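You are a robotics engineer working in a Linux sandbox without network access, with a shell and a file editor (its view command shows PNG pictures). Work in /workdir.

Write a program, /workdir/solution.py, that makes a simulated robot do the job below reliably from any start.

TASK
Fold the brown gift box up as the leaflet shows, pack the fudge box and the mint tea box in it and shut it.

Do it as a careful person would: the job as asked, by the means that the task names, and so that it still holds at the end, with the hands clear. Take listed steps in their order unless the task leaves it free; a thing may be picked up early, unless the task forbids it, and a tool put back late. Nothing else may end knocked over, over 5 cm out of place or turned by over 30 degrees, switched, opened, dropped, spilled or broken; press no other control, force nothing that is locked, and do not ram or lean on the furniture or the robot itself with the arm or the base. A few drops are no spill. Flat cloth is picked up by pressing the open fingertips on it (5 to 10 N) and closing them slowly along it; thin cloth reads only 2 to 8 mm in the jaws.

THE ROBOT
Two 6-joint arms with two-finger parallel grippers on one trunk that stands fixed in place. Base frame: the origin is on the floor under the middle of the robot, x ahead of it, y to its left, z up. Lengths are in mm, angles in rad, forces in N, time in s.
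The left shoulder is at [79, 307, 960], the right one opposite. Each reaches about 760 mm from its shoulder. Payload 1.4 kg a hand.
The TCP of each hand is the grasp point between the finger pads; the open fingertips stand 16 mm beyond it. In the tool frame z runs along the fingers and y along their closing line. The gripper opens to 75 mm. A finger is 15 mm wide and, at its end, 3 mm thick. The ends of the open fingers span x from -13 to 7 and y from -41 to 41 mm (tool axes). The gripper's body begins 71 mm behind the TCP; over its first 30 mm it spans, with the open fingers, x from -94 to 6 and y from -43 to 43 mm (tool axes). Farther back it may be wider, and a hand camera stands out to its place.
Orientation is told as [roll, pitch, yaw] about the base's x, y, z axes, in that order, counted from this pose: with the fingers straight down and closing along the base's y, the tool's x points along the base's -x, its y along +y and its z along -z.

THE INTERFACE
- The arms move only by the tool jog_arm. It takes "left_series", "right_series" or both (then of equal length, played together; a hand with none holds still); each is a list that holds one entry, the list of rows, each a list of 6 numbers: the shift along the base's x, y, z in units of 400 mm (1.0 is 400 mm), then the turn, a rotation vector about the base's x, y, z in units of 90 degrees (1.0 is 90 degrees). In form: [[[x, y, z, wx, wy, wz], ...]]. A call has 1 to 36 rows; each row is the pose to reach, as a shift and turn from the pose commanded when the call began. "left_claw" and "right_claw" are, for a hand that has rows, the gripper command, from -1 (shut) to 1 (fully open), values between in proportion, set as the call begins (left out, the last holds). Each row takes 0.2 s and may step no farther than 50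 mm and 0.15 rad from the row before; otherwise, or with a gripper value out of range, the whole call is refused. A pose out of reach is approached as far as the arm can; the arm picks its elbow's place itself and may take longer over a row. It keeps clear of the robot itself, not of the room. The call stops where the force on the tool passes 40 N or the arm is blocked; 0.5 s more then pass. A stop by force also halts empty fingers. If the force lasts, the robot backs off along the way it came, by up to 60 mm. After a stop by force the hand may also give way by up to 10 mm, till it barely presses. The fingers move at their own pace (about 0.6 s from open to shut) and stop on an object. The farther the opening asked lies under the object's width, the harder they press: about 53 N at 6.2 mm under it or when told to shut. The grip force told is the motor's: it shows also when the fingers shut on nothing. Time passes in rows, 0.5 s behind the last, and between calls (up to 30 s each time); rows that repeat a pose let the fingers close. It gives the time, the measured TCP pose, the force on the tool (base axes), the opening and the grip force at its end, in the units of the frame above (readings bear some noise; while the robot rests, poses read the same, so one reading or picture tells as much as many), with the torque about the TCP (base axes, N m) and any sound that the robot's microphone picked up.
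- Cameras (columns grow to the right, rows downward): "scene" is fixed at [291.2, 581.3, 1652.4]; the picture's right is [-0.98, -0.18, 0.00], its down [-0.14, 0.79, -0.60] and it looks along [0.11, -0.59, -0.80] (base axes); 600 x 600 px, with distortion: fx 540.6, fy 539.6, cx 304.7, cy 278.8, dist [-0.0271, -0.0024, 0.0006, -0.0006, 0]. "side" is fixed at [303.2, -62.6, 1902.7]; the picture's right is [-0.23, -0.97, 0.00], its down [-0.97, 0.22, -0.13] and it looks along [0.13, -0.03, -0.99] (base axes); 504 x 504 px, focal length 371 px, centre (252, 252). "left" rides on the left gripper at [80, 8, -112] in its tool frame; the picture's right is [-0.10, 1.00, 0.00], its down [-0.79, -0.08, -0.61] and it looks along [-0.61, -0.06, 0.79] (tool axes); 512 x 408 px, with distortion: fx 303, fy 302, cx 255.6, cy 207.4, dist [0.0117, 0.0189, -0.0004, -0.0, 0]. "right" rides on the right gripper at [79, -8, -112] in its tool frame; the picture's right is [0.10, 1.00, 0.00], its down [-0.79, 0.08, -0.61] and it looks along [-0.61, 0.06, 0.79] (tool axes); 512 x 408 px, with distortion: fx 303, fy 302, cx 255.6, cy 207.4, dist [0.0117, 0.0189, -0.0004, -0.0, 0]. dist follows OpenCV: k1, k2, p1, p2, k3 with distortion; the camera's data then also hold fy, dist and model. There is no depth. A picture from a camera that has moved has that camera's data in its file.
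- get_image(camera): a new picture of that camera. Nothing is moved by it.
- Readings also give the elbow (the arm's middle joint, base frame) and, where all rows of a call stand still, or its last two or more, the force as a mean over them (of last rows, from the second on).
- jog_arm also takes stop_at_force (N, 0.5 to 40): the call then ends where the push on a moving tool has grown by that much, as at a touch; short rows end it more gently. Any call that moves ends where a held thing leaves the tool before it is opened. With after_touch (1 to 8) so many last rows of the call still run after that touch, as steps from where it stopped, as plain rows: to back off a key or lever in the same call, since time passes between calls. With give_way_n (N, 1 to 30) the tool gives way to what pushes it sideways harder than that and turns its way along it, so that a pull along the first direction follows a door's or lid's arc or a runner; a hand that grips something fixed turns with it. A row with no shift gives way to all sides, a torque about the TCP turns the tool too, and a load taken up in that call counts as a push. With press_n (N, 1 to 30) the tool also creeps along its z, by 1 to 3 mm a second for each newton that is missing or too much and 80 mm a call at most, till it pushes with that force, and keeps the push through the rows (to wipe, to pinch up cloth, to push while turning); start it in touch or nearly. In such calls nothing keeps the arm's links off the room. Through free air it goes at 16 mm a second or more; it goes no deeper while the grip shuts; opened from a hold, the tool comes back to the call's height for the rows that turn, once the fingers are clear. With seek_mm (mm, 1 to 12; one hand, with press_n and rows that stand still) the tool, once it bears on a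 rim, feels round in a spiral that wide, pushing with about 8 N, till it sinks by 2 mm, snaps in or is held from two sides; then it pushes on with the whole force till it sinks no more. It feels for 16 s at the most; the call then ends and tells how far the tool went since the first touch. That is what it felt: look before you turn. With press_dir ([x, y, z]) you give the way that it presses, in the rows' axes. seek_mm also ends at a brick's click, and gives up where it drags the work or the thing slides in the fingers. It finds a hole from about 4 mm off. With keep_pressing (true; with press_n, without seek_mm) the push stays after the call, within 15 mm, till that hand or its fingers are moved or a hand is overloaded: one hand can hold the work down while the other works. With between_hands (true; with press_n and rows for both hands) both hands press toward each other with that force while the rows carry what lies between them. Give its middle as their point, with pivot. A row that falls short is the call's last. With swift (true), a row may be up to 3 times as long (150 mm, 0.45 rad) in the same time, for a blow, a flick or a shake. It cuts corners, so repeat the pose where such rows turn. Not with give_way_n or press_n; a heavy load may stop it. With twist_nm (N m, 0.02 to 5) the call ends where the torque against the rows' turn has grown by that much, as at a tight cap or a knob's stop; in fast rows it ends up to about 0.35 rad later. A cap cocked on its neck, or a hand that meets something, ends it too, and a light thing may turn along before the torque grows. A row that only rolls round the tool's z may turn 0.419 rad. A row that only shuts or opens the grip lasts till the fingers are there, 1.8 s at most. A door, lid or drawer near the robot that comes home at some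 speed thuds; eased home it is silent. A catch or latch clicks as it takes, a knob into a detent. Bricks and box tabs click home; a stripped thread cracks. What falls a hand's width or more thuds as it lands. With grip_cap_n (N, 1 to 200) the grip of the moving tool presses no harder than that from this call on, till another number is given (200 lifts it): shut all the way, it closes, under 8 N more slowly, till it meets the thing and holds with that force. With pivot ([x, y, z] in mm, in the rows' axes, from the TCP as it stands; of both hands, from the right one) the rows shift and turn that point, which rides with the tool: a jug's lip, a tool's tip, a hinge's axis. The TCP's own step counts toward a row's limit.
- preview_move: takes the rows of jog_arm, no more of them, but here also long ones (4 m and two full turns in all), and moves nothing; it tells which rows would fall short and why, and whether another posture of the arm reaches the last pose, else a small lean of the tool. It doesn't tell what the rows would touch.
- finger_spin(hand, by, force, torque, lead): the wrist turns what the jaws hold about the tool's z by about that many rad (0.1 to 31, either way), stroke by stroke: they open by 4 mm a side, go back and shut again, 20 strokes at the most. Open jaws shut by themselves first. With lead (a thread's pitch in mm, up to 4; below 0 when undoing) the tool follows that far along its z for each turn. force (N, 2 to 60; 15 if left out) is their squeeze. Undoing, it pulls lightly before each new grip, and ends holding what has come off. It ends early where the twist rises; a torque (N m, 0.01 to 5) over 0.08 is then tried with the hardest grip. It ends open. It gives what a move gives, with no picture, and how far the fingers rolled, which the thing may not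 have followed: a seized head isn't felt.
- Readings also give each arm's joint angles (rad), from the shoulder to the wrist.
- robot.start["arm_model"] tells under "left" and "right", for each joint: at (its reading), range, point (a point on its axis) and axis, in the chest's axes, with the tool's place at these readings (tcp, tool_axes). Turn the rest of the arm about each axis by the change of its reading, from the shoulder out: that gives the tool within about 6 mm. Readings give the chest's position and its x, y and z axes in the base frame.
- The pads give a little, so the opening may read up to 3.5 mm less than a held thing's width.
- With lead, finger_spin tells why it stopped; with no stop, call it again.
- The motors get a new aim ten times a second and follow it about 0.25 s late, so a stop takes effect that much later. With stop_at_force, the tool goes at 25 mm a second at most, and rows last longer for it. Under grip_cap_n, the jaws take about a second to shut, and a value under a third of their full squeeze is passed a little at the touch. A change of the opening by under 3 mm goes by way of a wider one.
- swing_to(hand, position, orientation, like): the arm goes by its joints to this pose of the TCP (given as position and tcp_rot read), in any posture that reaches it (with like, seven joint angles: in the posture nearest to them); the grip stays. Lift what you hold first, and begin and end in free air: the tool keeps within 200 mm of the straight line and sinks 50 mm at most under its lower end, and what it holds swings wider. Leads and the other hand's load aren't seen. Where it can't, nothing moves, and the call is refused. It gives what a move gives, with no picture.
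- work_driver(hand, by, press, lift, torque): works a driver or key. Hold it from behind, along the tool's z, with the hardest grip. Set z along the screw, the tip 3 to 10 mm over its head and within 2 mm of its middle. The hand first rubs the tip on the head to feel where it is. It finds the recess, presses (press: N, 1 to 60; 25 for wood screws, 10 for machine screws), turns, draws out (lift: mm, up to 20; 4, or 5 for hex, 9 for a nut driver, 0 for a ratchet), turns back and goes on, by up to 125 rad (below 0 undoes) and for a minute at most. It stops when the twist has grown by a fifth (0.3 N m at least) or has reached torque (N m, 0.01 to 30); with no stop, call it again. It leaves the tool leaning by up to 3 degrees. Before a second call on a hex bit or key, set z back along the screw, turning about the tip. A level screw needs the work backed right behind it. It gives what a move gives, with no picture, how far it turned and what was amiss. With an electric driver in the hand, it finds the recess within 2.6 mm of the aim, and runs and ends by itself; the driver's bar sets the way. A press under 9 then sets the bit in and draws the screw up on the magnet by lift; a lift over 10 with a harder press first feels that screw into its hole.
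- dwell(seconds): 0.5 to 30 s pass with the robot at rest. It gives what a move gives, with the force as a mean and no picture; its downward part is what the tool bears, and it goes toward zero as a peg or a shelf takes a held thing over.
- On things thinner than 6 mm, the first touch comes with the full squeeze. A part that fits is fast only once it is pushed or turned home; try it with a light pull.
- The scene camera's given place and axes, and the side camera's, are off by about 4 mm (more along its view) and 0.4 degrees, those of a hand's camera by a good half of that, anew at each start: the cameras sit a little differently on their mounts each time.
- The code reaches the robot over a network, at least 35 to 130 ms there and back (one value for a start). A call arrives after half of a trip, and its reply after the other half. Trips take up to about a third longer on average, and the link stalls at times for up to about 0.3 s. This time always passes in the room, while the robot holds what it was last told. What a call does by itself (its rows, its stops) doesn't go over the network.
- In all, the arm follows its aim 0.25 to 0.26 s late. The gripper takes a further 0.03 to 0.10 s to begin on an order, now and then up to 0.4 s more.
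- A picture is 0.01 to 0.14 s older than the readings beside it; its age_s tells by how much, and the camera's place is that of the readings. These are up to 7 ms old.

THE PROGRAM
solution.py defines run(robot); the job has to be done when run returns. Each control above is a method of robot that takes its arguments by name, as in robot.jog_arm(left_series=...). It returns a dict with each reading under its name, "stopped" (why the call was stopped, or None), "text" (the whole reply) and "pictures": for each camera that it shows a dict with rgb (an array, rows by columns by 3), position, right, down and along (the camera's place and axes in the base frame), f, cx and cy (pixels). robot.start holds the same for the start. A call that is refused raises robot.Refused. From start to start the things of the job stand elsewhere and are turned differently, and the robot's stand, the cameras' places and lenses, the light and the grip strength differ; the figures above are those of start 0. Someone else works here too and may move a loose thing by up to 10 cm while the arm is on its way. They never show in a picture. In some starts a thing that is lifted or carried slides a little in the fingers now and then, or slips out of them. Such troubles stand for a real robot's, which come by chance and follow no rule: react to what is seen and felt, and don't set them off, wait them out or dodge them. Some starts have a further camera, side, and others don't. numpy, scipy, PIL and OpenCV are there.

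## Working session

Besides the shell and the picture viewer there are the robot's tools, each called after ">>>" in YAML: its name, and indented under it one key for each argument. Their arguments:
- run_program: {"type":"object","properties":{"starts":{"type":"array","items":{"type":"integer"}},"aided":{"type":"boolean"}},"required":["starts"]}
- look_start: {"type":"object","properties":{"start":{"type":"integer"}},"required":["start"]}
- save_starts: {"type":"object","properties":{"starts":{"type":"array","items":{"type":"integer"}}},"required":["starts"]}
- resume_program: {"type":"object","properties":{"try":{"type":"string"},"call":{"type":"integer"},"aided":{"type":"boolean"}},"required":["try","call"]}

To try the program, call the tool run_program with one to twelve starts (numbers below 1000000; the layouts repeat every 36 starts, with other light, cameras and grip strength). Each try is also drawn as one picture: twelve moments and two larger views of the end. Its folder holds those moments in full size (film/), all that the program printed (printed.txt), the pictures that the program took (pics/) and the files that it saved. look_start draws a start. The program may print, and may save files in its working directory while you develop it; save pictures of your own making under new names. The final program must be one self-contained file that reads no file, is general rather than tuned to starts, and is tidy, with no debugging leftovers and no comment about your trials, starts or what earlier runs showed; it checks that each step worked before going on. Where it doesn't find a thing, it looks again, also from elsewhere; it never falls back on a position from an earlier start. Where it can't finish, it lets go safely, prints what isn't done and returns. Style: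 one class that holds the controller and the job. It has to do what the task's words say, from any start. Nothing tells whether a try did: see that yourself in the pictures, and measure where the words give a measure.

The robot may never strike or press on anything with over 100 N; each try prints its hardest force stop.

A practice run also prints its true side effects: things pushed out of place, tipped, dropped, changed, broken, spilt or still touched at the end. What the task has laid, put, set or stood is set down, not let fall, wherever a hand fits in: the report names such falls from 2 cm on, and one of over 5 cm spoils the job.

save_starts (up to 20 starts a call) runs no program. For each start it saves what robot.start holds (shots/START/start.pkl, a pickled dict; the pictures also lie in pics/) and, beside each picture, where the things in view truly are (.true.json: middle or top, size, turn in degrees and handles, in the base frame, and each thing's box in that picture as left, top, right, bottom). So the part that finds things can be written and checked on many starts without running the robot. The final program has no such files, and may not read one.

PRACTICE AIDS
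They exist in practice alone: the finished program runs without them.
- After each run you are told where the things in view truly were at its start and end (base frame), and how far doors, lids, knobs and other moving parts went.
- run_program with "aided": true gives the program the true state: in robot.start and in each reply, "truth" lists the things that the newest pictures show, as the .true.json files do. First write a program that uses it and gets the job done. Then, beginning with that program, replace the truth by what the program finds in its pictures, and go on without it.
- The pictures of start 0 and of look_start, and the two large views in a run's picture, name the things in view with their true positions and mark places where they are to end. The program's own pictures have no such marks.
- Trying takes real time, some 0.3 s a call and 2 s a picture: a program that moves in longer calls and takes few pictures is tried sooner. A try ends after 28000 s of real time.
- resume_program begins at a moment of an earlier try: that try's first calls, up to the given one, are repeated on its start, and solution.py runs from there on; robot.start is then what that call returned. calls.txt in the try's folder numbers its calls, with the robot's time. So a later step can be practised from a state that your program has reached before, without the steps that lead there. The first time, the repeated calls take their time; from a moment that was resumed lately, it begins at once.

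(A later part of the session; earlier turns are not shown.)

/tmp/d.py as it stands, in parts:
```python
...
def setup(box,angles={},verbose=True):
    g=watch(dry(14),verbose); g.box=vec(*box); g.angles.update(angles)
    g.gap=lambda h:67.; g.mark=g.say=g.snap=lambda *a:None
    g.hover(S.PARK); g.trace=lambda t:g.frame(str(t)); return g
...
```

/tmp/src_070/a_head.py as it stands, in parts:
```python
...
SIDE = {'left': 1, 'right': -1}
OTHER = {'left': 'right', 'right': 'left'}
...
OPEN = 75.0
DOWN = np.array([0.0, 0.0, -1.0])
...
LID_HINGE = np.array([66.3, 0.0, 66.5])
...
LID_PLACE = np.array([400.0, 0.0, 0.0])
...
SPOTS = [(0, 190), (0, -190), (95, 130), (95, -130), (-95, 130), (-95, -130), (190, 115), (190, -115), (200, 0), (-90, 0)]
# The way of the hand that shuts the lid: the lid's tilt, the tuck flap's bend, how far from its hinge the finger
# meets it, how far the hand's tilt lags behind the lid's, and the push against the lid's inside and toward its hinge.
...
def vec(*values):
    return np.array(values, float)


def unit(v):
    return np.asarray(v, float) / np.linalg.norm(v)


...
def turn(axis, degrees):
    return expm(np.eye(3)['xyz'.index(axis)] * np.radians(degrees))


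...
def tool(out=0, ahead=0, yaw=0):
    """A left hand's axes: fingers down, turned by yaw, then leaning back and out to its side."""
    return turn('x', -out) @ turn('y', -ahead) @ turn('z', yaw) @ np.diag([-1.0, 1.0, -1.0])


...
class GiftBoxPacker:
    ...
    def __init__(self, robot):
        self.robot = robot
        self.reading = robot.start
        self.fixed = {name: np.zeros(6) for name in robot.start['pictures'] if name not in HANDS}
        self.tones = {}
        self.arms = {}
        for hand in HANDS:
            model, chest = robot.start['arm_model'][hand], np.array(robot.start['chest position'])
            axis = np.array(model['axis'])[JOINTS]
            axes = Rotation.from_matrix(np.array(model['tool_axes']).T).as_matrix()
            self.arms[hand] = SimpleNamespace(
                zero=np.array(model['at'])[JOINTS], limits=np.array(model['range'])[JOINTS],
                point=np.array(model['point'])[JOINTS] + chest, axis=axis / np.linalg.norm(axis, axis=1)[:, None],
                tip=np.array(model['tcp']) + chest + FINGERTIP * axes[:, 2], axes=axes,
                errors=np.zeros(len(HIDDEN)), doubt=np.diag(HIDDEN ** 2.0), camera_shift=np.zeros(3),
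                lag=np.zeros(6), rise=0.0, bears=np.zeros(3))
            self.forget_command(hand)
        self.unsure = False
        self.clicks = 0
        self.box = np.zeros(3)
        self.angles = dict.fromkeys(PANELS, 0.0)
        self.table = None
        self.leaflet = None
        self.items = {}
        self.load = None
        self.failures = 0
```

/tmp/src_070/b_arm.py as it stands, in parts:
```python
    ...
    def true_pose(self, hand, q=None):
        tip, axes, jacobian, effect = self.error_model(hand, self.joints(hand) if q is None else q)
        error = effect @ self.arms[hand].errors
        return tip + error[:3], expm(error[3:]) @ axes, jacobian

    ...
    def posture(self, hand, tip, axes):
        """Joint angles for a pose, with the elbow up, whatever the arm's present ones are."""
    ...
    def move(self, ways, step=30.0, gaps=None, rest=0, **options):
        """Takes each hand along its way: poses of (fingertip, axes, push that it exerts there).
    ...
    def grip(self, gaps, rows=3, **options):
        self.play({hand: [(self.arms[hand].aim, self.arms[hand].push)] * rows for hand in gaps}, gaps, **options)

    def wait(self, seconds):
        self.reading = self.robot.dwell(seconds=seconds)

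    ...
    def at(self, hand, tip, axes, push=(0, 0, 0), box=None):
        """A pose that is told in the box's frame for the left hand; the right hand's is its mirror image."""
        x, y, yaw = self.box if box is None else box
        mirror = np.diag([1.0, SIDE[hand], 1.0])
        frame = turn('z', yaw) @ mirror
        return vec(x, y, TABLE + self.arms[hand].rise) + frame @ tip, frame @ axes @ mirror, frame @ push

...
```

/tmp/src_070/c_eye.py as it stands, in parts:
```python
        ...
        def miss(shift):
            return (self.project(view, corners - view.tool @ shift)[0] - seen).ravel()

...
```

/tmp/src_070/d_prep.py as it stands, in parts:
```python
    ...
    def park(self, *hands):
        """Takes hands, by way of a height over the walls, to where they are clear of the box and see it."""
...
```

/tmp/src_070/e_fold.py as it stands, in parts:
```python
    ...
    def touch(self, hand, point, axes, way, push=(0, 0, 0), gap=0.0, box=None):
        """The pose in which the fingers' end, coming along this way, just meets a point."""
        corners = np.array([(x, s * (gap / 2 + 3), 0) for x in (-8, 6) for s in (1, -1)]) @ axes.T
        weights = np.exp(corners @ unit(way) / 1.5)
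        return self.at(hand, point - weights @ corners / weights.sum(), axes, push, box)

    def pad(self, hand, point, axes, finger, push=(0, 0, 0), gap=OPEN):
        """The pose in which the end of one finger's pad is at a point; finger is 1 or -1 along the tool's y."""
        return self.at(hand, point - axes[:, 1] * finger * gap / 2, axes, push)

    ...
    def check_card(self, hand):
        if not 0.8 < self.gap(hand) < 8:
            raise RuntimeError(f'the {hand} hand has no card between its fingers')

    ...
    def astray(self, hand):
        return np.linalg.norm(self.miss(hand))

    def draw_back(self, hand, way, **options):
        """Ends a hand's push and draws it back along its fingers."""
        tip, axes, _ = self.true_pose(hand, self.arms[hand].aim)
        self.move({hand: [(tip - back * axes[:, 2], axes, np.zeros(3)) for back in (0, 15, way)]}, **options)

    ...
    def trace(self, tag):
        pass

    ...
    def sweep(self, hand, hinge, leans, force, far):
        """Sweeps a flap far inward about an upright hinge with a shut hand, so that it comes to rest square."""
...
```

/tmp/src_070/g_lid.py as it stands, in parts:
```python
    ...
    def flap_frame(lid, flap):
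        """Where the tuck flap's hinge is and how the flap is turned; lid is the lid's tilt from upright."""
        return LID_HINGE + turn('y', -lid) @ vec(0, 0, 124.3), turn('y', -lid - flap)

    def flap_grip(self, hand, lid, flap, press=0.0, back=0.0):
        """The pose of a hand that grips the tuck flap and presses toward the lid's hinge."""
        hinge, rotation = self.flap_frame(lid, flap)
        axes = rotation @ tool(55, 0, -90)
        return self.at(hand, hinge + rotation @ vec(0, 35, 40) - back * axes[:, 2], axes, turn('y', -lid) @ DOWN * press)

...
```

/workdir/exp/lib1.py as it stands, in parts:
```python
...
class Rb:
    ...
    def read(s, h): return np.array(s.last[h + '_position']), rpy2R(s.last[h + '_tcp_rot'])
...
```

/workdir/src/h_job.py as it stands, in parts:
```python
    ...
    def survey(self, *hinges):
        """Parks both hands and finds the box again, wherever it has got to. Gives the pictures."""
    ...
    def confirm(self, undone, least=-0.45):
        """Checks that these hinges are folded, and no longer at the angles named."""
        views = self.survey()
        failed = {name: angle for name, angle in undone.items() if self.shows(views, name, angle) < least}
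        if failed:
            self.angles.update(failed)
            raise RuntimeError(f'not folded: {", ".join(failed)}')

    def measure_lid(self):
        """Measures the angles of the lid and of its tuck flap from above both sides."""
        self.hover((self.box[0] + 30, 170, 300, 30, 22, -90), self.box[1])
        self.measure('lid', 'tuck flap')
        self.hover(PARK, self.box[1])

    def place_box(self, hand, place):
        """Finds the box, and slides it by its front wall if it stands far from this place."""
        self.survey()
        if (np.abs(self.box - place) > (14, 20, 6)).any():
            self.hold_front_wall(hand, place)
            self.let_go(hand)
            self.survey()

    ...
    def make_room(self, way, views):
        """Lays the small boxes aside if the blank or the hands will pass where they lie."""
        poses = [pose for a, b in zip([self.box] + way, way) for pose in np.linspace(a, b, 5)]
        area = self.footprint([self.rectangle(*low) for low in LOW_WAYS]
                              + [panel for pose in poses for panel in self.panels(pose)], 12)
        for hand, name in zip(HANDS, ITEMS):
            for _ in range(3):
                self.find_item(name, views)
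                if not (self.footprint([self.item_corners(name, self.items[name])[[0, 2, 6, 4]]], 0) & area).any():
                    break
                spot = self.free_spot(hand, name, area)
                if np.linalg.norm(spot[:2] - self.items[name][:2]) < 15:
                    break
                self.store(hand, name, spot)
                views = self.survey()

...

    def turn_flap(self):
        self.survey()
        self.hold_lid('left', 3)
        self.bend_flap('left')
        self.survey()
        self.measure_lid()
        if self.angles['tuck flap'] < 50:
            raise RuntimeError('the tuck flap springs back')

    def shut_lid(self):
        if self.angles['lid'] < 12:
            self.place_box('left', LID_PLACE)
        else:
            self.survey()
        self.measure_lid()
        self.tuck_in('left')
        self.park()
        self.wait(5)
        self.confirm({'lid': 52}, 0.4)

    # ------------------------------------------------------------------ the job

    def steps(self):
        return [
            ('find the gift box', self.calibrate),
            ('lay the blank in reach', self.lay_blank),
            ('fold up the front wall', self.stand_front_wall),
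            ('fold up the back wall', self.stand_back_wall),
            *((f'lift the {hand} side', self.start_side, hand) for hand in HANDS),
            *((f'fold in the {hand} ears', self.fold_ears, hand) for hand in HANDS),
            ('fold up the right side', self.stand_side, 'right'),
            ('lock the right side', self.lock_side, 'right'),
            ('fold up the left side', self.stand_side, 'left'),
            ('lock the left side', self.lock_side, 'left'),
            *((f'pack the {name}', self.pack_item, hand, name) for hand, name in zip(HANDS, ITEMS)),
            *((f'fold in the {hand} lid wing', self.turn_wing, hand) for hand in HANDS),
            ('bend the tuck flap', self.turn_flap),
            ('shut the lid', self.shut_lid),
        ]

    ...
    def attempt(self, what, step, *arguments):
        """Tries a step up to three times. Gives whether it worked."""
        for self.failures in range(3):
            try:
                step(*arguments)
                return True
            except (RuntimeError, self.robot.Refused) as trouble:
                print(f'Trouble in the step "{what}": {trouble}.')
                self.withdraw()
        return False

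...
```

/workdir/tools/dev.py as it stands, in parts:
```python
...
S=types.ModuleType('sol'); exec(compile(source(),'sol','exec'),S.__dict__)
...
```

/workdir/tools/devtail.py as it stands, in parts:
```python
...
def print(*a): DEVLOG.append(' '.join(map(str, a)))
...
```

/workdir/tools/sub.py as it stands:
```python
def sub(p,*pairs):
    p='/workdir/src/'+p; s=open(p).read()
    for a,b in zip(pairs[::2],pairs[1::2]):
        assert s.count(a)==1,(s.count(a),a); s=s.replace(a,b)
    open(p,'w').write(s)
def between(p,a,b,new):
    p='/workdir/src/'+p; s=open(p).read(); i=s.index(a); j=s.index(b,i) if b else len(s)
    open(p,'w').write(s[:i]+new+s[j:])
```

```bash
cd /workdir && grep -n "failures" src/*.py; python3 - <<'E'
import sys,re; sys.path.insert(0,'tools')
from sub import *
between('a_head.py', "# The way of the hand that shuts", "\nCELL", '''# While the lid is carried down: its tilt, and the push toward its hinge.
CLOSING = [(24, 3.8), (38, 3.3), (52, 2.6), (62, 2.2), (71, 2.0)]
''')
s=open('src/g_lid.py').read(); s=s[:s.index('    def flap_grip(')]+'''    def flap_grip(self, hand, lid, flap, press=0.0, back=0.0, most=90):
        """The pose of a hand that grips the tuck flap and presses toward the lid's hinge; most limits its tilt."""
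        hinge, rotation = self.flap_frame(lid, flap)
        axes = turn('y', -min(lid + flap, most)) @ tool(55, 0, -90)
        return self.at(hand, hinge + rotation @ vec(0, 35, 44) - back * axes[:, 2], axes, turn('y', -lid) @ DOWN * press)

    def straddle_flap(self, hand, most=90):
        """Brings an open hand from the side to where the tuck flap is between its fingers."""
        angles = self.angles['lid'] - 2, self.angles['tuck flap']
        tip, axes, push = self.flap_grip(hand, *angles, back=75, most=most)
        self.move({hand: [(tip + (0, SIDE[hand] * 90, 0), axes, push), (tip, axes, push)]}, gaps={hand: 60})
        self.move({hand: self.flap_grip(hand, *angles, most=most)}, step=15)

    def hold_lid(self, hand, press):
        """Grips the upright lid by its tuck flap and presses the box down through it."""
        self.straddle_flap(hand)
        self.grip({hand: 0}, rows=4)
        self.check_card(hand)
        self.move({hand: self.flap_grip(hand, self.angles['lid'] - 2, self.angles['tuck flap'], press)})
        self.trace('lid held')

    def fold_wing(self, hand):
        self.sweep(hand, vec(69, 92, 138), ((60, 60, 60), (25, 30, 35), (0, 0, 0)), 3.0, 147)
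        self.angles[hand + ' lid wing'] = 88

    def bend_flap(self, hand):
        """Bends the tuck flap in the grip as far as the wrist goes, presses it on with the upper finger and stays there."""
        def pressing(flap, force, gap=36):
            hinge, rotation = self.flap_frame(lid, flap)
            point, axes = hinge + rotation @ vec(1.5, 35, 39), turn('y', -most) @ tool(55, 0, -90)
            return self.pad(hand, point - 7 * axes[:, 0], axes, 1, force * unit(LID_HINGE + (-25, 35, 0) - point), gap)

        lid, flap = max(self.angles['lid'], 0) + 8, self.angles['tuck flap']
        most = next((tilt for tilt in range(88, 56, -2)
                     if self.posture(hand, *self.flap_grip(hand, lid, 78, most=tilt + 4)[:2]) is not None), 56)
        if flap < 45:
            self.hold_lid(hand, 4)
            way = np.linspace((self.angles['lid'], flap), (lid + 1, most - lid - 1), 6)
            self.move({hand: [self.flap_grip(hand, *angles, 5) for angles in way]}, step=12, rest=2)
            self.trace(f'flap bent {most}')
            self.check_card(hand)
            self.move({hand: pressing(most - 4, 4.5, 10)}, gaps={hand: 10}, rest=1)
        else:
            self.straddle_flap(hand, most)
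        self.angles['tuck flap'] = 65
        self.move({hand: pressing(90, 5 if flap < 45 else 3)}, gaps={hand: 36}, step=8, rest=1)
        self.trace('flap b')
        for force in np.arange(5 if flap < 45 else 3.5, 8.6, 0.5):
            self.move({hand: pressing(104, force)}, step=5, rest=1)
            self.trace(f'flap {force:.1f}')
            if self.miss(hand)[2] < 2:
                break
        if self.astray(hand) > 20:
            raise RuntimeError('the tuck flap does not bend')

    def tuck_in(self, hand):
        """Takes the lid and its bent flap between the jaws from the other hand and carries both down."""
        def astride(lid, down=0.0, off=0.0):
            hinge, rotation = self.flap_frame(lid, 118)
            point = hinge + rotation @ vec(1.5, 22, 43)
            axes = turn('y', 21 - lid) @ tool(np.interp(point[2], (130, 240), (40, 54)), 0, -90)
            push = turn('y', -lid) @ vec(np.interp(lid - start, (0, 10), (-0.7, -2.2)), 0, -down) * (down > 0)
            return self.pad(hand, point - 6 * axes[:, 0] - off * axes[:, 2], axes, -1, push, 43)

        other, start = OTHER[hand], max(self.angles['lid'], 0) + 11
        way = [astride(start, off=off) for off in (130, 70, 0)]
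        self.move({hand: way[:2]}, gaps={hand: OPEN})
        self.move({hand: way[2]}, step=12)
        self.trace('astride')
        tip, axes, push = *self.true_pose(other, self.arms[other].aim)[:2], self.arms[other].push
        self.move({hand: [astride(start, down) for down in (0, 1, 2, 3.5)],
                   other: [(tip, axes, share * push) for share in (1, 0.8, 0.4, 0)]}, gaps={hand: 43}, rest=1)
        self.trace('handed')
        self.draw_back(other, 110, step=12)
        for lid, down in [(start, 3.5)] + [stage for stage in CLOSING if stage[0] > start + 6]:
            self.move({hand: astride(lid, down)}, step=8, rest=1)
            way.append(astride(lid))
            squeeze = self.reading[hand + '_gripper_force']
            self.trace(f'{lid:.0f} ({squeeze})')
            if self.astray(hand) > 17 or squeeze > 20 or (squeeze < 0.5 and lid < 60):
                self.move({hand: way[::-1]}, step=12, gaps={hand: OPEN})
                self.angles['lid'] = max(self.angles['lid'], 0.5 * (lid - 13))
                raise RuntimeError('the tuck flap slipped from the fingers')

    def press_shut(self, hand):
        """Takes the nearly shut lid over from the other hand and presses it home."""
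        def on_lid(lid, force=0.0, off=0.0):
            fold = turn('y', -lid)
            return self.touch(hand, LID_HINGE + fold @ vec(1.5 + off, 55, 100), tool(46, -5, -90), -fold[:, 0], force * DOWN)

        self.move({hand: [self.at(hand, (-15, 170, 180), tool(46, -5, -90)), on_lid(62, off=25), on_lid(62)]}, gaps={hand: 0})
        self.move({hand: [on_lid(68, 1), on_lid(75, 3.5)]}, step=6, rest=1)
        self.trace('taken')
        self.draw_back(OTHER[hand], 70, step=10, gaps={OTHER[hand]: 49})
        self.trace('let go')
        self.move({hand: [on_lid(82, 4.5), on_lid(90, 6), on_lid(91, 9)]}, step=5, rest=2)
        self.trace('shut')
        self.wait(6)
        self.move({hand: [on_lid(90), on_lid(90, off=50)]}, step=8, rest=1)
        self.angles.update({'lid': 90, 'tuck flap': 90})
'''
open('src/g_lid.py','w').write(s)
between('h_job.py', "    def turn_flap(", "    # ------------------------------------------------------------------ the job", '''    def shut_lid(self):
        if self.angles['lid'] < 12:
            self.place_box('left', LID_PLACE)
        else:
            self.survey()
        if self.angles['tuck flap']:
            self.measure_lid()
        self.bend_flap('right')
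        self.tuck_in('left')
        self.press_shut('right')
        self.park()
        self.wait(5)
        self.confirm({'lid': 52}, 0.4)

''')
sub('h_job.py', "            ('bend the tuck flap', self.turn_flap),\n            ('shut the lid'", "            ('tuck the flap in and shut the lid'", "for self.failures in range(3)", "for _ in range(3)")
sub('a_head.py', "        self.failures = 0\n", "")
E
cat > /tmp/l2.py <<'E'
import sys; sys.path.insert(0,'/tmp')
from d import *
import chk
A={'front wall':88,'back wall':88}
for h in S.HANDS: A.update({h+' outer wall':90,h+' wall top':80,h+' inner wall':100,h+' front ear':90,h+' back ear':90,h+' lid wing':87})
for box,lid,flap in (((400,0,0),0,0),((386,20,6),0,0),((414,-20,-6),0,0),((370,0,0),20,70),((400,0,0),3,60)):
    print(box,lid,flap); g=setup(box,{**A,'lid':lid,'tuck flap':flap}); g.astray=lambda h:0; g.wait=lambda s:0; g.check_card=lambda h:0; g.miss=lambda h:np.zeros(3)
    g.trace=lambda t:print('   ',t) if 'bent' in t else 0
    class R(dict):
        def __getitem__(s,k): return 2. if 'gripper_force' in k else dict.__getitem__(s,k)
    p=g.play
    def play(*a,**k): p(*a,**k); g.reading=R(g.reading)
    g.play=play
    chk.panelpts=lambda g,a:{}
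    try: g.bend_flap('right'); g.tuck_in('left'); g.press_shut('right'); g.park()
    except Exception as e: import traceback; print(traceback.format_exc()[-300:])
E
python3 /tmp/l2.py
```

```text
src/a_head.py:163:        self.failures = 0
src/g_lid.py:74:        farther = (0, 9, -7)[self.failures]
src/h_job.py:234:        for self.failures in range(3):
(400, 0, 0) 0 0
call 1 hover<setup : joint 7 r4
right'); g.tuck_in('left'); g.press_shut('right'); g.park()
         ~~~~~~~~~~~^^^^^^^^^
  File "sol", line 1352, in bend_flap
  File "sol", line 1331, in hold_lid
  File "sol", line 1326, in straddle_flap
  File "sol", line 251, in move
RuntimeError: the right arm cannot reach [ 460. -209. 1005.]

(386, 20, 6) 0 0
call 1 hover<setup : joint 7 r4
right'); g.tuck_in('left'); g.press_shut('right'); g.park()
         ~~~~~~~~~~~^^^^^^^^^
  File "sol", line 1352, in bend_flap
  File "sol", line 1331, in hold_lid
  File "sol", line 1326, in straddle_flap
  File "sol", line 251, in move
RuntimeError: the right arm cannot reach [ 447. -205.  996.]

(414, -20, -6) 0 0
call 1 hover<setup : joint 7 r4
right'); g.tuck_in('left'); g.press_shut('right'); g.park()
         ~~~~~~~~~~~^^^^^^^^^
  File "sol", line 1352, in bend_flap
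  File "sol", line 1331, in hold_lid
  File "sol", line 1326, in straddle_flap
  File "sol", line 251, in move
RuntimeError: the right arm cannot reach [ 477. -214. 1018.]

(370, 0, 0) 20 70
call 1 hover<setup : joint 7 r4
5, in <module>
    try: g.bend_flap('right'); g.tuck_in('left'); g.press_shut('right'); g.park()
         ~~~~~~~~~~~^^^^^^^^^
  File "sol", line 1359, in bend_flap
  File "sol", line 1326, in straddle_flap
  File "sol", line 251, in move
RuntimeError: the right arm cannot reach [ 315. -186.  944.]

(400, 0, 0) 3 60
call 1 hover<setup : joint 7 r4
call 4 play<bend_flap : joint 2 r4
ecent call last):
  File "/tmp/l2.py", line 15, in <module>
    try: g.bend_flap('right'); g.tuck_in('left'); g.press_shut('right'); g.park()
         ~~~~~~~~~~~^^^^^^^^^
  File "sol", line 1364, in bend_flap
  File "sol", line 251, in move
RuntimeError: the right arm cannot reach [395. -31. 902.]
```

```bash
cd /workdir && ls && wc -l src/*.py && cat src/g_lid.py
```

```text
exp
pics
runs
shots
solution.py
src
start0
tools
v
  161 src/a_head.py
  197 src/b_arm.py
  406 src/c_eye.py
   46 src/d_prep.py
  335 src/e_fold.py
  162 src/f_pack.py
  108 src/g_lid.py
  240 src/h_job.py
 1655 total

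    # ------------------------------------------------------------------ the lid

    @staticmethod
    def flap_frame(lid, flap):
        """Where the tuck flap's hinge is and how the flap is turned; lid is the lid's tilt from upright."""
        return LID_HINGE + turn('y', -lid) @ vec(0, 0, 124.3), turn('y', -lid - flap)

    def flap_grip(self, hand, lid, flap, press=0.0, back=0.0, most=90):
        """The pose of a hand that grips the tuck flap and presses toward the lid's hinge; most limits its tilt."""
        hinge, rotation = self.flap_frame(lid, flap)
        axes = turn('y', -min(lid + flap, most)) @ tool(55, 0, -90)
        return self.at(hand, hinge + rotation @ vec(0, 35, 44) - back * axes[:, 2], axes, turn('y', -lid) @ DOWN * press)

    def straddle_flap(self, hand, most=90):
        """Brings an open hand from the side to where the tuck flap is between its fingers."""
        angles = self.angles['lid'] - 2, self.angles['tuck flap']
        tip, axes, push = self.flap_grip(hand, *angles, back=75, most=most)
        self.move({hand: [(tip + (0, SIDE[hand] * 90, 0), axes, push), (tip, axes, push)]}, gaps={hand: 60})
        self.move({hand: self.flap_grip(hand, *angles, most=most)}, step=15)

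    def hold_lid(self, hand, press):
        """Grips the upright lid by its tuck flap and presses the box down through it."""
        self.straddle_flap(hand)
        self.grip({hand: 0}, rows=4)
        self.check_card(hand)
        self.move({hand: self.flap_grip(hand, self.angles['lid'] - 2, self.angles['tuck flap'], press)})
        self.trace('lid held')

    def fold_wing(self, hand):
        self.sweep(hand, vec(69, 92, 138), ((60, 60, 60), (25, 30, 35), (0, 0, 0)), 3.0, 147)
        self.angles[hand + ' lid wing'] = 88

    def bend_flap(self, hand):
        """Bends the tuck flap in the grip as far as the wrist goes, presses it on with the upper finger and stays there."""
        def pressing(flap, force, gap=36):
            hinge, rotation = self.flap_frame(lid, flap)
            point, axes = hinge + rotation @ vec(1.5, 35, 39), turn('y', -most) @ tool(55, 0, -90)
            return self.pad(hand, point - 7 * axes[:, 0], axes, 1, force * unit(LID_HINGE + (-25, 35, 0) - point), gap)

        lid, flap = max(self.angles['lid'], 0) + 8, self.angles['tuck flap']
        most = next((tilt for tilt in range(88, 56, -2)
                     if self.posture(hand, *self.flap_grip(hand, lid, 78, most=tilt + 4)[:2]) is not None), 56)
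        if flap < 45:
            self.hold_lid(hand, 4)
            way = np.linspace((self.angles['lid'], flap), (lid + 1, most - lid - 1), 6)
            self.move({hand: [self.flap_grip(hand, *angles, 5) for angles in way]}, step=12, rest=2)
            self.trace(f'flap bent {most}')
            self.check_card(hand)
            self.move({hand: pressing(most - 4, 4.5, 10)}, gaps={hand: 10}, rest=1)
        else:
            self.straddle_flap(hand, most)
        self.angles['tuck flap'] = 65
        self.move({hand: pressing(90, 5 if flap < 45 else 3)}, gaps={hand: 36}, step=8, rest=1)
        self.trace('flap b')
        for force in np.arange(5 if flap < 45 else 3.5, 8.6, 0.5):
            self.move({hand: pressing(104, force)}, step=5, rest=1)
            self.trace(f'flap {force:.1f}')
            if self.miss(hand)[2] < 2:
                break
        if self.astray(hand) > 20:
            raise RuntimeError('the tuck flap does not bend')

    def tuck_in(self, hand):
        """Takes the lid and its bent flap between the jaws from the other hand and carries both down."""
        def astride(lid, down=0.0, off=0.0):
            hinge, rotation = self.flap_frame(lid, 118)
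            point = hinge + rotation @ vec(1.5, 22, 43)
            axes = turn('y', 21 - lid) @ tool(np.interp(point[2], (130, 240), (40, 54)), 0, -90)
            push = turn('y', -lid) @ vec(np.interp(lid - start, (0, 10), (-0.7, -2.2)), 0, -down) * (down > 0)
            return self.pad(hand, point - 6 * axes[:, 0] - off * axes[:, 2], axes, -1, push, 43)

        other, start = OTHER[hand], max(self.angles['lid'], 0) + 11
        way = [astride(start, off=off) for off in (130, 70, 0)]
        self.move({hand: way[:2]}, gaps={hand: OPEN})
        self.move({hand: way[2]}, step=12)
        self.trace('astride')
        tip, axes, push = *self.true_pose(other, self.arms[other].aim)[:2], self.arms[other].push
        self.move({hand: [astride(start, down) for down in (0, 1, 2, 3.5)],
                   other: [(tip, axes, share * push) for share in (1, 0.8, 0.4, 0)]}, gaps={hand: 43}, rest=1)
        self.trace('handed')
        self.draw_back(other, 110, step=12)
        for lid, down in [(start, 3.5)] + [stage for stage in CLOSING if stage[0] > start + 6]:
            self.move({hand: astride(lid, down)}, step=8, rest=1)
            way.append(astride(lid))
            squeeze = self.reading[hand + '_gripper_force']
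            self.trace(f'{lid:.0f} ({squeeze})')
            if self.astray(hand) > 17 or squeeze > 20 or (squeeze < 0.5 and lid < 60):
                self.move({hand: way[::-1]}, step=12, gaps={hand: OPEN})
                self.angles['lid'] = max(self.angles['lid'], 0.5 * (lid - 13))
                raise RuntimeError('the tuck flap slipped from the fingers')

    def press_shut(self, hand):
        """Takes the nearly shut lid over from the other hand and presses it home."""
        def on_lid(lid, force=0.0, off=0.0):
            fold = turn('y', -lid)
            return self.touch(hand, LID_HINGE + fold @ vec(1.5 + off, 55, 100), tool(46, -5, -90), -fold[:, 0], force * DOWN)

        self.move({hand: [self.at(hand, (-15, 170, 180), tool(46, -5, -90)), on_lid(62, off=25), on_lid(62)]}, gaps={hand: 0})
        self.move({hand: [on_lid(68, 1), on_lid(75, 3.5)]}, step=6, rest=1)
        self.trace('taken')
        self.draw_back(OTHER[hand], 70, step=10, gaps={OTHER[hand]: 49})
        self.trace('let go')
        self.move({hand: [on_lid(82, 4.5), on_lid(90, 6), on_lid(91, 9)]}, step=5, rest=2)
        self.trace('shut')
        self.wait(6)
        self.move({hand: [on_lid(90), on_lid(90, off=50)]}, step=8, rest=1)
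        self.angles.update({'lid': 90, 'tuck flap': 90})
```

```bash
cd /workdir && cat src/a_head.py src/b_arm.py
```

```text
"""Folds a flat mailer box, packs two small boxes in it and shuts it.

The box's own frame has its origin on the table under the middle of the box's floor, u toward
the lid, v to the left and z up. Lengths are in mm, forces in N, hinge angles in degrees.
"""
import re
from contextlib import suppress
from copy import copy
from types import SimpleNamespace

import cv2
import numpy as np
from scipy.ndimage import map_coordinates
from scipy.spatial.transform import Rotation

HANDS = ('left', 'right')
SIDE = {'left': 1, 'right': -1}
OTHER = {'left': 'right', 'right': 'left'}
TABLE = 740.0
TRUNK = (810.0, 855.0)  # the heights between which the plate under the shoulders lies
FINGERTIP = 16.0
OPEN = 75.0
DOWN = np.array([0.0, 0.0, -1.0])

# The arms: joints in use, their stiffness (N mm / rad), the lag that their friction causes, and
# the play and the share of flex that lie between the motors and the links.
JOINTS = [0, 1, 3, 4, 5, 6]
STIFFNESS = np.array([80e3, 80e3, 80e3, 10e3, 10e3, 10e3])
FRICTION = np.radians([0.4, 1.25, 0.9, 0.8, 0.6, 0.7])
PLAY = np.radians([0.13, 0.02, 0.02, 0.12, 0.12, 0.25])
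FLEX = 0.07
# Spread of what the readings hide: joint offsets, sag, tool turn (degrees), tool and base shift.
HIDDEN = np.array([1, 1, 1, 2, 2, 2, 0.1, 1.5, 1.5, 2.5, 2.5, 0.5, 0.6, 0.6, 0.6, 2.5, 2.5, 2.5, 10, 10, 5])
# A finger's outline in the tool frame, from the fingertip: x, thickness, z.
FINGER = np.array([(7, 3, 0), (-8, 3, 0), (-42, 12, -40), (-66, 17, -57), (-94, 22, -66), (-94, 22, -87),
                   (7, 22, -87)], float)
ROCKED = 14.0  # how far the flat lid's weight tips the floor while only the front wall stands
LID_HINGE = np.array([66.3, 0.0, 66.5])
THROAT = np.array([7.0, 0.0, -78.0])  # the bar that spans the fingers' roots
APEX = (5.0, 2.1)  # the corner of a fingertip that its camera sees: x, and y beyond the pad

# Places of the left hand over the table (x, y, height, then out, ahead, yaw as in tool) for the first looks.
SURVEY = [(380, 280, 240, 0, 4, -90), (300, 300, 260, 25, 25, -30), (420, 160, 260, 10, 18, -70)]
PARK = (380, 345, 190, 12, 8, -80)
CALIBRATION = [(300, 200, 230, 20, 10, 0), (300, 130, 130, 0, 25, 0), (340, 150, 130, 35, 0, 0),
               (330, 170, 150, 45, 20, 20), (390, 250, 120, 55, 10, 0), (370, 130, 150, 10, 10, 50),
               (430, 170, 140, 10, 10, -45), (380, 210, 110, 25, 0, -90), (400, 150, 170, 0, 0, -110),
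               (320, 200, 190, 10, 0, -60)]

# Poses of the box (x, y, yaw): while its lid lies flat, while its sides are folded, and while it is shut.
FIRST_PLACES = np.array([(360, 40, 23), (355, 60, 30), (355, 95, 33)], float)
SIDES_PLACE = np.array([415.0, 0.0, 0.0])
LID_PLACE = np.array([400.0, 0.0, 0.0])
# Where the hands come low over the table beside the box: from and to x, from and to y.
LOW_WAYS = [(280, 490, 0, 375), (355, 435, -370, 0), (340, 480, -305, 0)]
# Where a fingertip may press on the blank to slide it.
SPOTS = [(0, 190), (0, -190), (95, 130), (95, -130), (-95, 130), (-95, -130), (190, 115), (190, -115), (200, 0), (-90, 0)]
# While the lid is carried down: its tilt, and the push toward its hinge.
CLOSING = [(24, 3.8), (38, 3.3), (52, 2.6), (62, 2.2), (71, 2.0)]

CELL = 5.0
MAP_X, MAP_Y = np.meshgrid(np.arange(0, 1050, CELL), np.arange(-700, 700, CELL), indexing='ij')


def vec(*values):
    return np.array(values, float)


def unit(v):
    return np.asarray(v, float) / np.linalg.norm(v)


def expm(w):
    return Rotation.from_rotvec(w).as_matrix()


def logm(matrix):
    return Rotation.from_matrix(matrix).as_rotvec()


def turn(axis, degrees):
    return expm(np.eye(3)['xyz'.index(axis)] * np.radians(degrees))


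def cos(degrees):
    return np.cos(np.radians(degrees))


def sin(degrees):
    return np.sin(np.radians(degrees))


def tool(out=0, ahead=0, yaw=0):
    """A left hand's axes: fingers down, turned by yaw, then leaning back and out to its side."""
    return turn('x', -out) @ turn('y', -ahead) @ turn('z', yaw) @ np.diag([-1.0, 1.0, -1.0])


def blank_panels():
    """The blank's panels, parents first: name -> parent, point on the hinge, its axis, outline."""
    def both(half):
        return half + [(u, -v) for u, v in reversed(half)]

    panels = {
        'floor': (None, (64, 0), (0, 1), both([(-64, 103.3), (64, 103.3)])),
        'front wall': ('floor', (-64, 0), (0, 1),
                       both([(-64, 100), (-128.7, 100), (-128.7, 11), (-121, 8), (-117.7, 1)])),
        'back wall': ('floor', (64, 0), (0, -1), both([(64, 100), (129, 100)])),
        'lid': ('back wall', (129, 0), (0, -1), both([(129, 92), (253.3, 92)])),
        'tuck flap': ('lid', (253.3, 0), (0, -1), both([(253.3, 88), (293, 88), (303, 85.3), (310.3, 78), (313, 68)])),
    }
    ear = [(126, 100), (124, 135), (111, 160), (70, 160), (67, 157), (67, 100)]
    for hand, s in SIDE.items():
        for name, parent, hinge, outline in (
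                ('front ear', 'front wall', 99.9, [(-u, v) for u, v in ear]),
                ('back ear', 'back wall', 99.9, ear),
                ('outer wall', 'floor', 103.3, [(-65, 103.3), (-65, 168.3), (65, 168.3), (65, 103.3)]),
                ('wall top', hand + ' outer wall', 168.3, [(-62, 168.3), (-62, 175), (62, 175), (62, 168.3)]),
                ('inner wall', hand + ' wall top', 175,
                 [(-62, 175), (-58, 238), (-46, 238), (-44, 241), (-24, 241), (-22, 238), (22, 238), (24, 241),
                  (44, 241), (46, 238), (58, 238), (62, 175)]),
                ('lid wing', 'lid', 92.1,
                 [(130, 92), (133, 103), (141, 118), (155, 131), (184, 148), (227, 148), (247, 92)])):
            panels[f'{hand} {name}'] = (parent, (0, s * hinge), (s, 0), [(u, s * v) for u, v in outline])
    return panels


PANELS = blank_panels()
LEAFLET = (420, 193, 275)
ITEMS = {'fudge box': (110, 52, 20), 'mint tea box': (100, 55, 20)}
CORNERS = np.array([(x, y, z) for x in (-0.5, 0.5) for y in (-0.5, 0.5) for z in (0, 1)])


class GiftBoxPacker:
    """Drives the two arms, reads the cameras and does the job step by step."""

    def __init__(self, robot):
        self.robot = robot
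        self.reading = robot.start
        self.fixed = {name: np.zeros(6) for name in robot.start['pictures'] if name not in HANDS}
        self.tones = {}
        self.arms = {}
        for hand in HANDS:
            model, chest = robot.start['arm_model'][hand], np.array(robot.start['chest position'])
            axis = np.array(model['axis'])[JOINTS]
            axes = Rotation.from_matrix(np.array(model['tool_axes']).T).as_matrix()
            self.arms[hand] = SimpleNamespace(
                zero=np.array(model['at'])[JOINTS], limits=np.array(model['range'])[JOINTS],
                point=np.array(model['point'])[JOINTS] + chest, axis=axis / np.linalg.norm(axis, axis=1)[:, None],
                tip=np.array(model['tcp']) + chest + FINGERTIP * axes[:, 2], axes=axes,
                errors=np.zeros(len(HIDDEN)), doubt=np.diag(HIDDEN ** 2.0), camera_shift=np.zeros(3),
                lag=np.zeros(6), rise=0.0, bears=np.zeros(3))
            self.forget_command(hand)
        self.unsure = False
        self.clicks = 0
        self.box = np.zeros(3)
        self.angles = dict.fromkeys(PANELS, 0.0)
        self.table = None
        self.leaflet = None
        self.items = {}
        self.load = None

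    # ------------------------------------------------------------------ the arms

    def motors(self, hand):
        return np.array(self.reading[hand + '_joint angles'])[JOINTS]

    def joints(self, hand):
        return self.motors(hand) - self.arms[hand].lag

    def gap(self, hand):
        return self.reading[hand + '_finger_gap']

    def forget_command(self, hand):
        """At the start and after a stop the robot is commanded to where it stands."""
        arm = self.arms[hand]
        axes = Rotation.from_euler('xyz', self.reading[hand + '_tcp_rot']).as_matrix() @ tool()
        arm.sent = np.array(self.reading[hand + '_position']), axes
        arm.aim, arm.heading, arm.side, arm.push = self.joints(hand), np.zeros(6), np.zeros(6), np.zeros(3)

    def chain(self, hand, q):
        """The fingertip, the tool's axes and the joints' axes and points, as the readings have them."""
        arm = self.arms[hand]
        rotation, shift, axis, point = np.eye(3), np.zeros(3), [], []
        for own_axis, own_point, step in zip(arm.axis, arm.point, expm(arm.axis * (q - arm.zero)[:, None])):
            axis.append(rotation @ own_axis)
            point.append(rotation @ own_point + shift)
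            shift = shift + rotation @ (own_point - step @ own_point)
            rotation = rotation @ step
        return rotation @ arm.tip + shift, rotation @ arm.axes, np.array(axis), np.array(point)

    def error_model(self, hand, q):
        """Also the Jacobian, and how each hidden error shifts and turns the fingertip."""
        tip, axes, axis, point = self.chain(hand, q)
        jacobian = np.r_[np.cross(axis, tip - point).T, axis.T]
        load = np.cross(axis, tip + axes @ vec(-44, 0, -126) - point)[:, 2] / 300
        none, degree = np.zeros((3, 3)), np.radians(1)
        effect = np.c_[degree * jacobian, degree * jacobian * load, np.r_[none, degree * axes], np.r_[axes, none],
                       np.r_[np.eye(3), none]]
        return tip, axes, jacobian, effect

    def true_pose(self, hand, q=None):
        tip, axes, jacobian, effect = self.error_model(hand, self.joints(hand) if q is None else q)
        error = effect @ self.arms[hand].errors
        return tip + error[:3], expm(error[3:]) @ axes, jacobian

    def solve(self, hand, tip, axes, q):
        """Joint angles near q that bring the true fingertip to this pose, or None."""
        scale = vec(300, 300, 300, 1, 1, 1)
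        for _ in range(60):
            now, now_axes, jacobian = self.true_pose(hand, q)
            miss = np.r_[tip - now, logm(axes @ now_axes.T)] / scale
            if np.abs(miss).max() < 4e-4:
                limits = self.arms[hand].limits
                return q if min((q - limits[:, 0]).min(), (limits[:, 1] - q).min()) > 0.025 else None
            jacobian = jacobian / scale[:, None]
            step = jacobian.T @ np.linalg.solve(jacobian @ jacobian.T + 1e-4 * np.eye(6), miss)
            q = q + step * min(1, 0.4 / np.abs(step).max())
        return None

    def posture(self, hand, tip, axes):
        """Joint angles for a pose, with the elbow up, whatever the arm's present ones are."""
        arm = self.arms[hand]
        wrist = tip + axes @ vec(-44, 0, -182) - arm.point[0]
        bearing = np.arctan2(wrist[1], wrist[0]) * np.sign(arm.axis[0, 2])
        for roll in (0, -1.3, 1.3):
            q = self.solve(hand, tip, axes, vec(bearing, 0.6, 1.6, 0.6, 1.57, roll))
            if q is not None:
                return q
        return None

    def move(self, ways, step=30.0, gaps=None, rest=0, **options):
        """Takes each hand along its way: poses of (fingertip, axes, push that it exerts there).

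        A hand that holds the box down meanwhile leans against the other hand's sideways push.
        """
        ways = {hand: way if isinstance(way, list) else [way] for hand, way in ways.items()}
        last = {hand: self.true_pose(hand, self.arms[hand].aim)[:2] + (self.arms[hand].push,) for hand in ways}
        paths = {hand: [] for hand in ways}
        for i in range(max(map(len, ways.values()))):
            goal = {hand: way[min(i, len(way) - 1)] for hand, way in ways.items()}
            change = {hand: (goal[hand][0] - tip, logm(goal[hand][1] @ axes.T), goal[hand][2] - push)
                      for hand, (tip, axes, push) in last.items()}
            count = max(int(np.linalg.norm(part) / size + 0.95) for parts in change.values()
                        for part, size in zip(parts, (step, min(0.12, step / 100), 4))) or 1
            for hand, (tip, axes, push) in last.items():
                shift, spin, more = change[hand]
                for share in np.arange(1, count + 1) / count:
                    q = self.solve(hand, tip + share * shift, expm(share * spin) @ axes,
                                   paths[hand][-1][0] if paths[hand] else self.arms[hand].aim)
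                    if q is None:
                        raise RuntimeError(f'the {hand} arm cannot reach {(tip + share * shift).round()}')
                    paths[hand].append((q, push + share * more))
            last = goal
        for hand in list(paths):
            holder = self.arms[OTHER[hand]]
            if OTHER[hand] not in paths and holder.push[2] < -10:
                paths[OTHER[hand]] = [(holder.aim, np.r_[-0.7 * push[:2], holder.push[2]]) for _, push in paths[hand]]
        self.play({hand: path + path[-1:] * rest for hand, path in paths.items()}, gaps, **options)

    def swing(self, goals, gaps=None):
        """Takes each hand to its pose through free air, by its joints."""
        ends = {hand: self.posture(hand, *goal[:2]) for hand, goal in goals.items()}
        for hand, q in ends.items():
            if q is None:
                raise RuntimeError(f'the {hand} arm cannot reach {goals[hand][0].round()}')
        count = int(max(np.abs(q - self.arms[hand].aim).max() for hand, q in ends.items()) / 0.1) + 2
        shares = (1 - np.cos(np.linspace(0, np.pi, count + 1)[1:])) / 2
        self.play({hand: [(self.arms[hand].aim + share * (q - self.arms[hand].aim), np.zeros(3)) for share in shares]
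                   for hand, q in ends.items()}, gaps)

    def grip(self, gaps, rows=3, **options):
        self.play({hand: [(self.arms[hand].aim, self.arms[hand].push)] * rows for hand in gaps}, gaps, **options)

    def wait(self, seconds):
        self.reading = self.robot.dwell(seconds=seconds)

    def renew_command(self):
        """After a stop the commanded poses are unsure: commands both hands, in free air, to where they are."""
        for hand in HANDS if self.unsure else ():
            self.forget_command(hand)
            self.reading = self.robot.swing_to(
                hand=hand, position=list(self.reading[hand + '_position']),
                orientation=list(self.reading[hand + '_tcp_rot']), like=list(self.reading[hand + '_joint angles']))
        self.unsure = False

    def play(self, paths, gaps=None, firm=True, tries=4, **options):
        """Plays joint paths, aiming beyond them by what the joints' friction and the push take away.

        A jolt, or card that slips between the fingers, ends a call; the rest of the paths is then played anew.
        """
        count = len(next(iter(paths.values())))
        poses = {hand: [self.arms[hand].sent] * (count + 1) for hand in HANDS}
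        for hand, path in paths.items():
            arm, anchor = self.arms[hand], self.joints(hand)
            for i, (q, push) in enumerate(path):
                moves = np.abs(q - anchor) > np.radians(0.12)
                arm.heading = np.where(moves, np.sign(q - anchor), arm.heading / 2)
                anchor, arm.side = np.where(moves, q, anchor), np.where(moves, arm.heading, arm.side)
                _, axes, jacobian = self.true_pose(hand, q)
                give = np.r_[push, np.cross(axes @ arm.bears, push)] @ jacobian / STIFFNESS
                arm.lag = arm.side * PLAY + FLEX * give
                tip, axes = self.chain(hand, q + arm.lag + arm.heading * FRICTION + give)[:2]
                poses[hand][i + 1] = tip - FINGERTIP * axes[:, 2], axes
                arm.aim, arm.push = q, push
        rows, sources = {hand: [] for hand in HANDS}, []
        for i in range(count):
            change = {hand: (way[i + 1][0] - way[i][0], logm(way[i + 1][1] @ way[i][1].T))
                      for hand, way in poses.items()}
            parts = 1 + int(max(max(np.linalg.norm(shift) / 48, np.linalg.norm(spin) / 0.145)
                                for shift, spin in change.values()))
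            sources += [i] * parts
            for hand, (shift, spin) in change.items():
                rows[hand] += [(poses[hand][i][0] + share * shift, expm(share * spin) @ poses[hand][i][1])
                               for share in np.arange(1, parts + 1) / parts]
        for hand, gap in (gaps or {}).items():
            options[hand + '_claw'] = float(np.clip(2 * gap / OPEN - 1, -1, 1))
        for first in range(0, len(sources), 36):
            series = {}
            for hand, arm in self.arms.items():
                batch = rows[hand][first:first + 36]
                series[hand + '_series'] = [[np.r_[(place - arm.sent[0]) / 400,
                                                   logm(axes @ arm.sent[1].T) / (np.pi / 2)].tolist()
                                             for place, axes in batch]]
                arm.sent = batch[-1]
            self.reading = self.robot.jog_arm(**series, **options)
            self.clicks += self.reading['text'].count('click')
            reason = self.reading['stopped'] or ('out of reach' if 'out of reach' in self.reading['text'] else None)
            if not reason:
                continue
            whole = {hand: paths.get(hand, [(arm.aim, arm.push)] * count) for hand, arm in self.arms.items()}
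            for hand in HANDS:
                self.forget_command(hand)
            self.unsure = True
            if not firm:
                return
            row = re.search(r'row (\d+).*(left the tool|force on the tool|blocked)', reason)
            done = sources[min(first + int(row[1]), len(sources) - 1)] if row else 0
            astray = {i: max(np.linalg.norm(self.true_pose(hand)[0] - self.true_pose(hand, path[i][0])[0])
                             for hand, path in whole.items()) for i in range(done, max(done - 4, -1), -1)}
            done = next((i for i in astray if astray[i] < 30), None)
            if not row or done is None or tries == 1 or (self.load and row[2] == 'left the tool'):
                raise RuntimeError(f'the arms stopped: {reason}')
            ease = 0.75 if row[2] == 'blocked' else 1.0
            return self.play({hand: [(q, ease * push) for q, push in path[done:]] for hand, path in whole.items()},
                             tries=tries - 1, **options)

    def at(self, hand, tip, axes, push=(0, 0, 0), box=None):
        """A pose that is told in the box's frame for the left hand; the right hand's is its mirror image."""
        x, y, yaw = self.box if box is None else box
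        mirror = np.diag([1.0, SIDE[hand], 1.0])
        frame = turn('z', yaw) @ mirror
        return vec(x, y, TABLE + self.arms[hand].rise) + frame @ tip, frame @ axes @ mirror, frame @ push

    def place_of(self, hand):
        """Where the fingertip is in the box's frame, told as for the left hand."""
        origin, _, _ = self.at(hand, (0, 0, 0), np.eye(3))
        return turn('z', -self.box[2]) @ (self.true_pose(hand)[0] - origin) * vec(1, SIDE[hand], 1)
```

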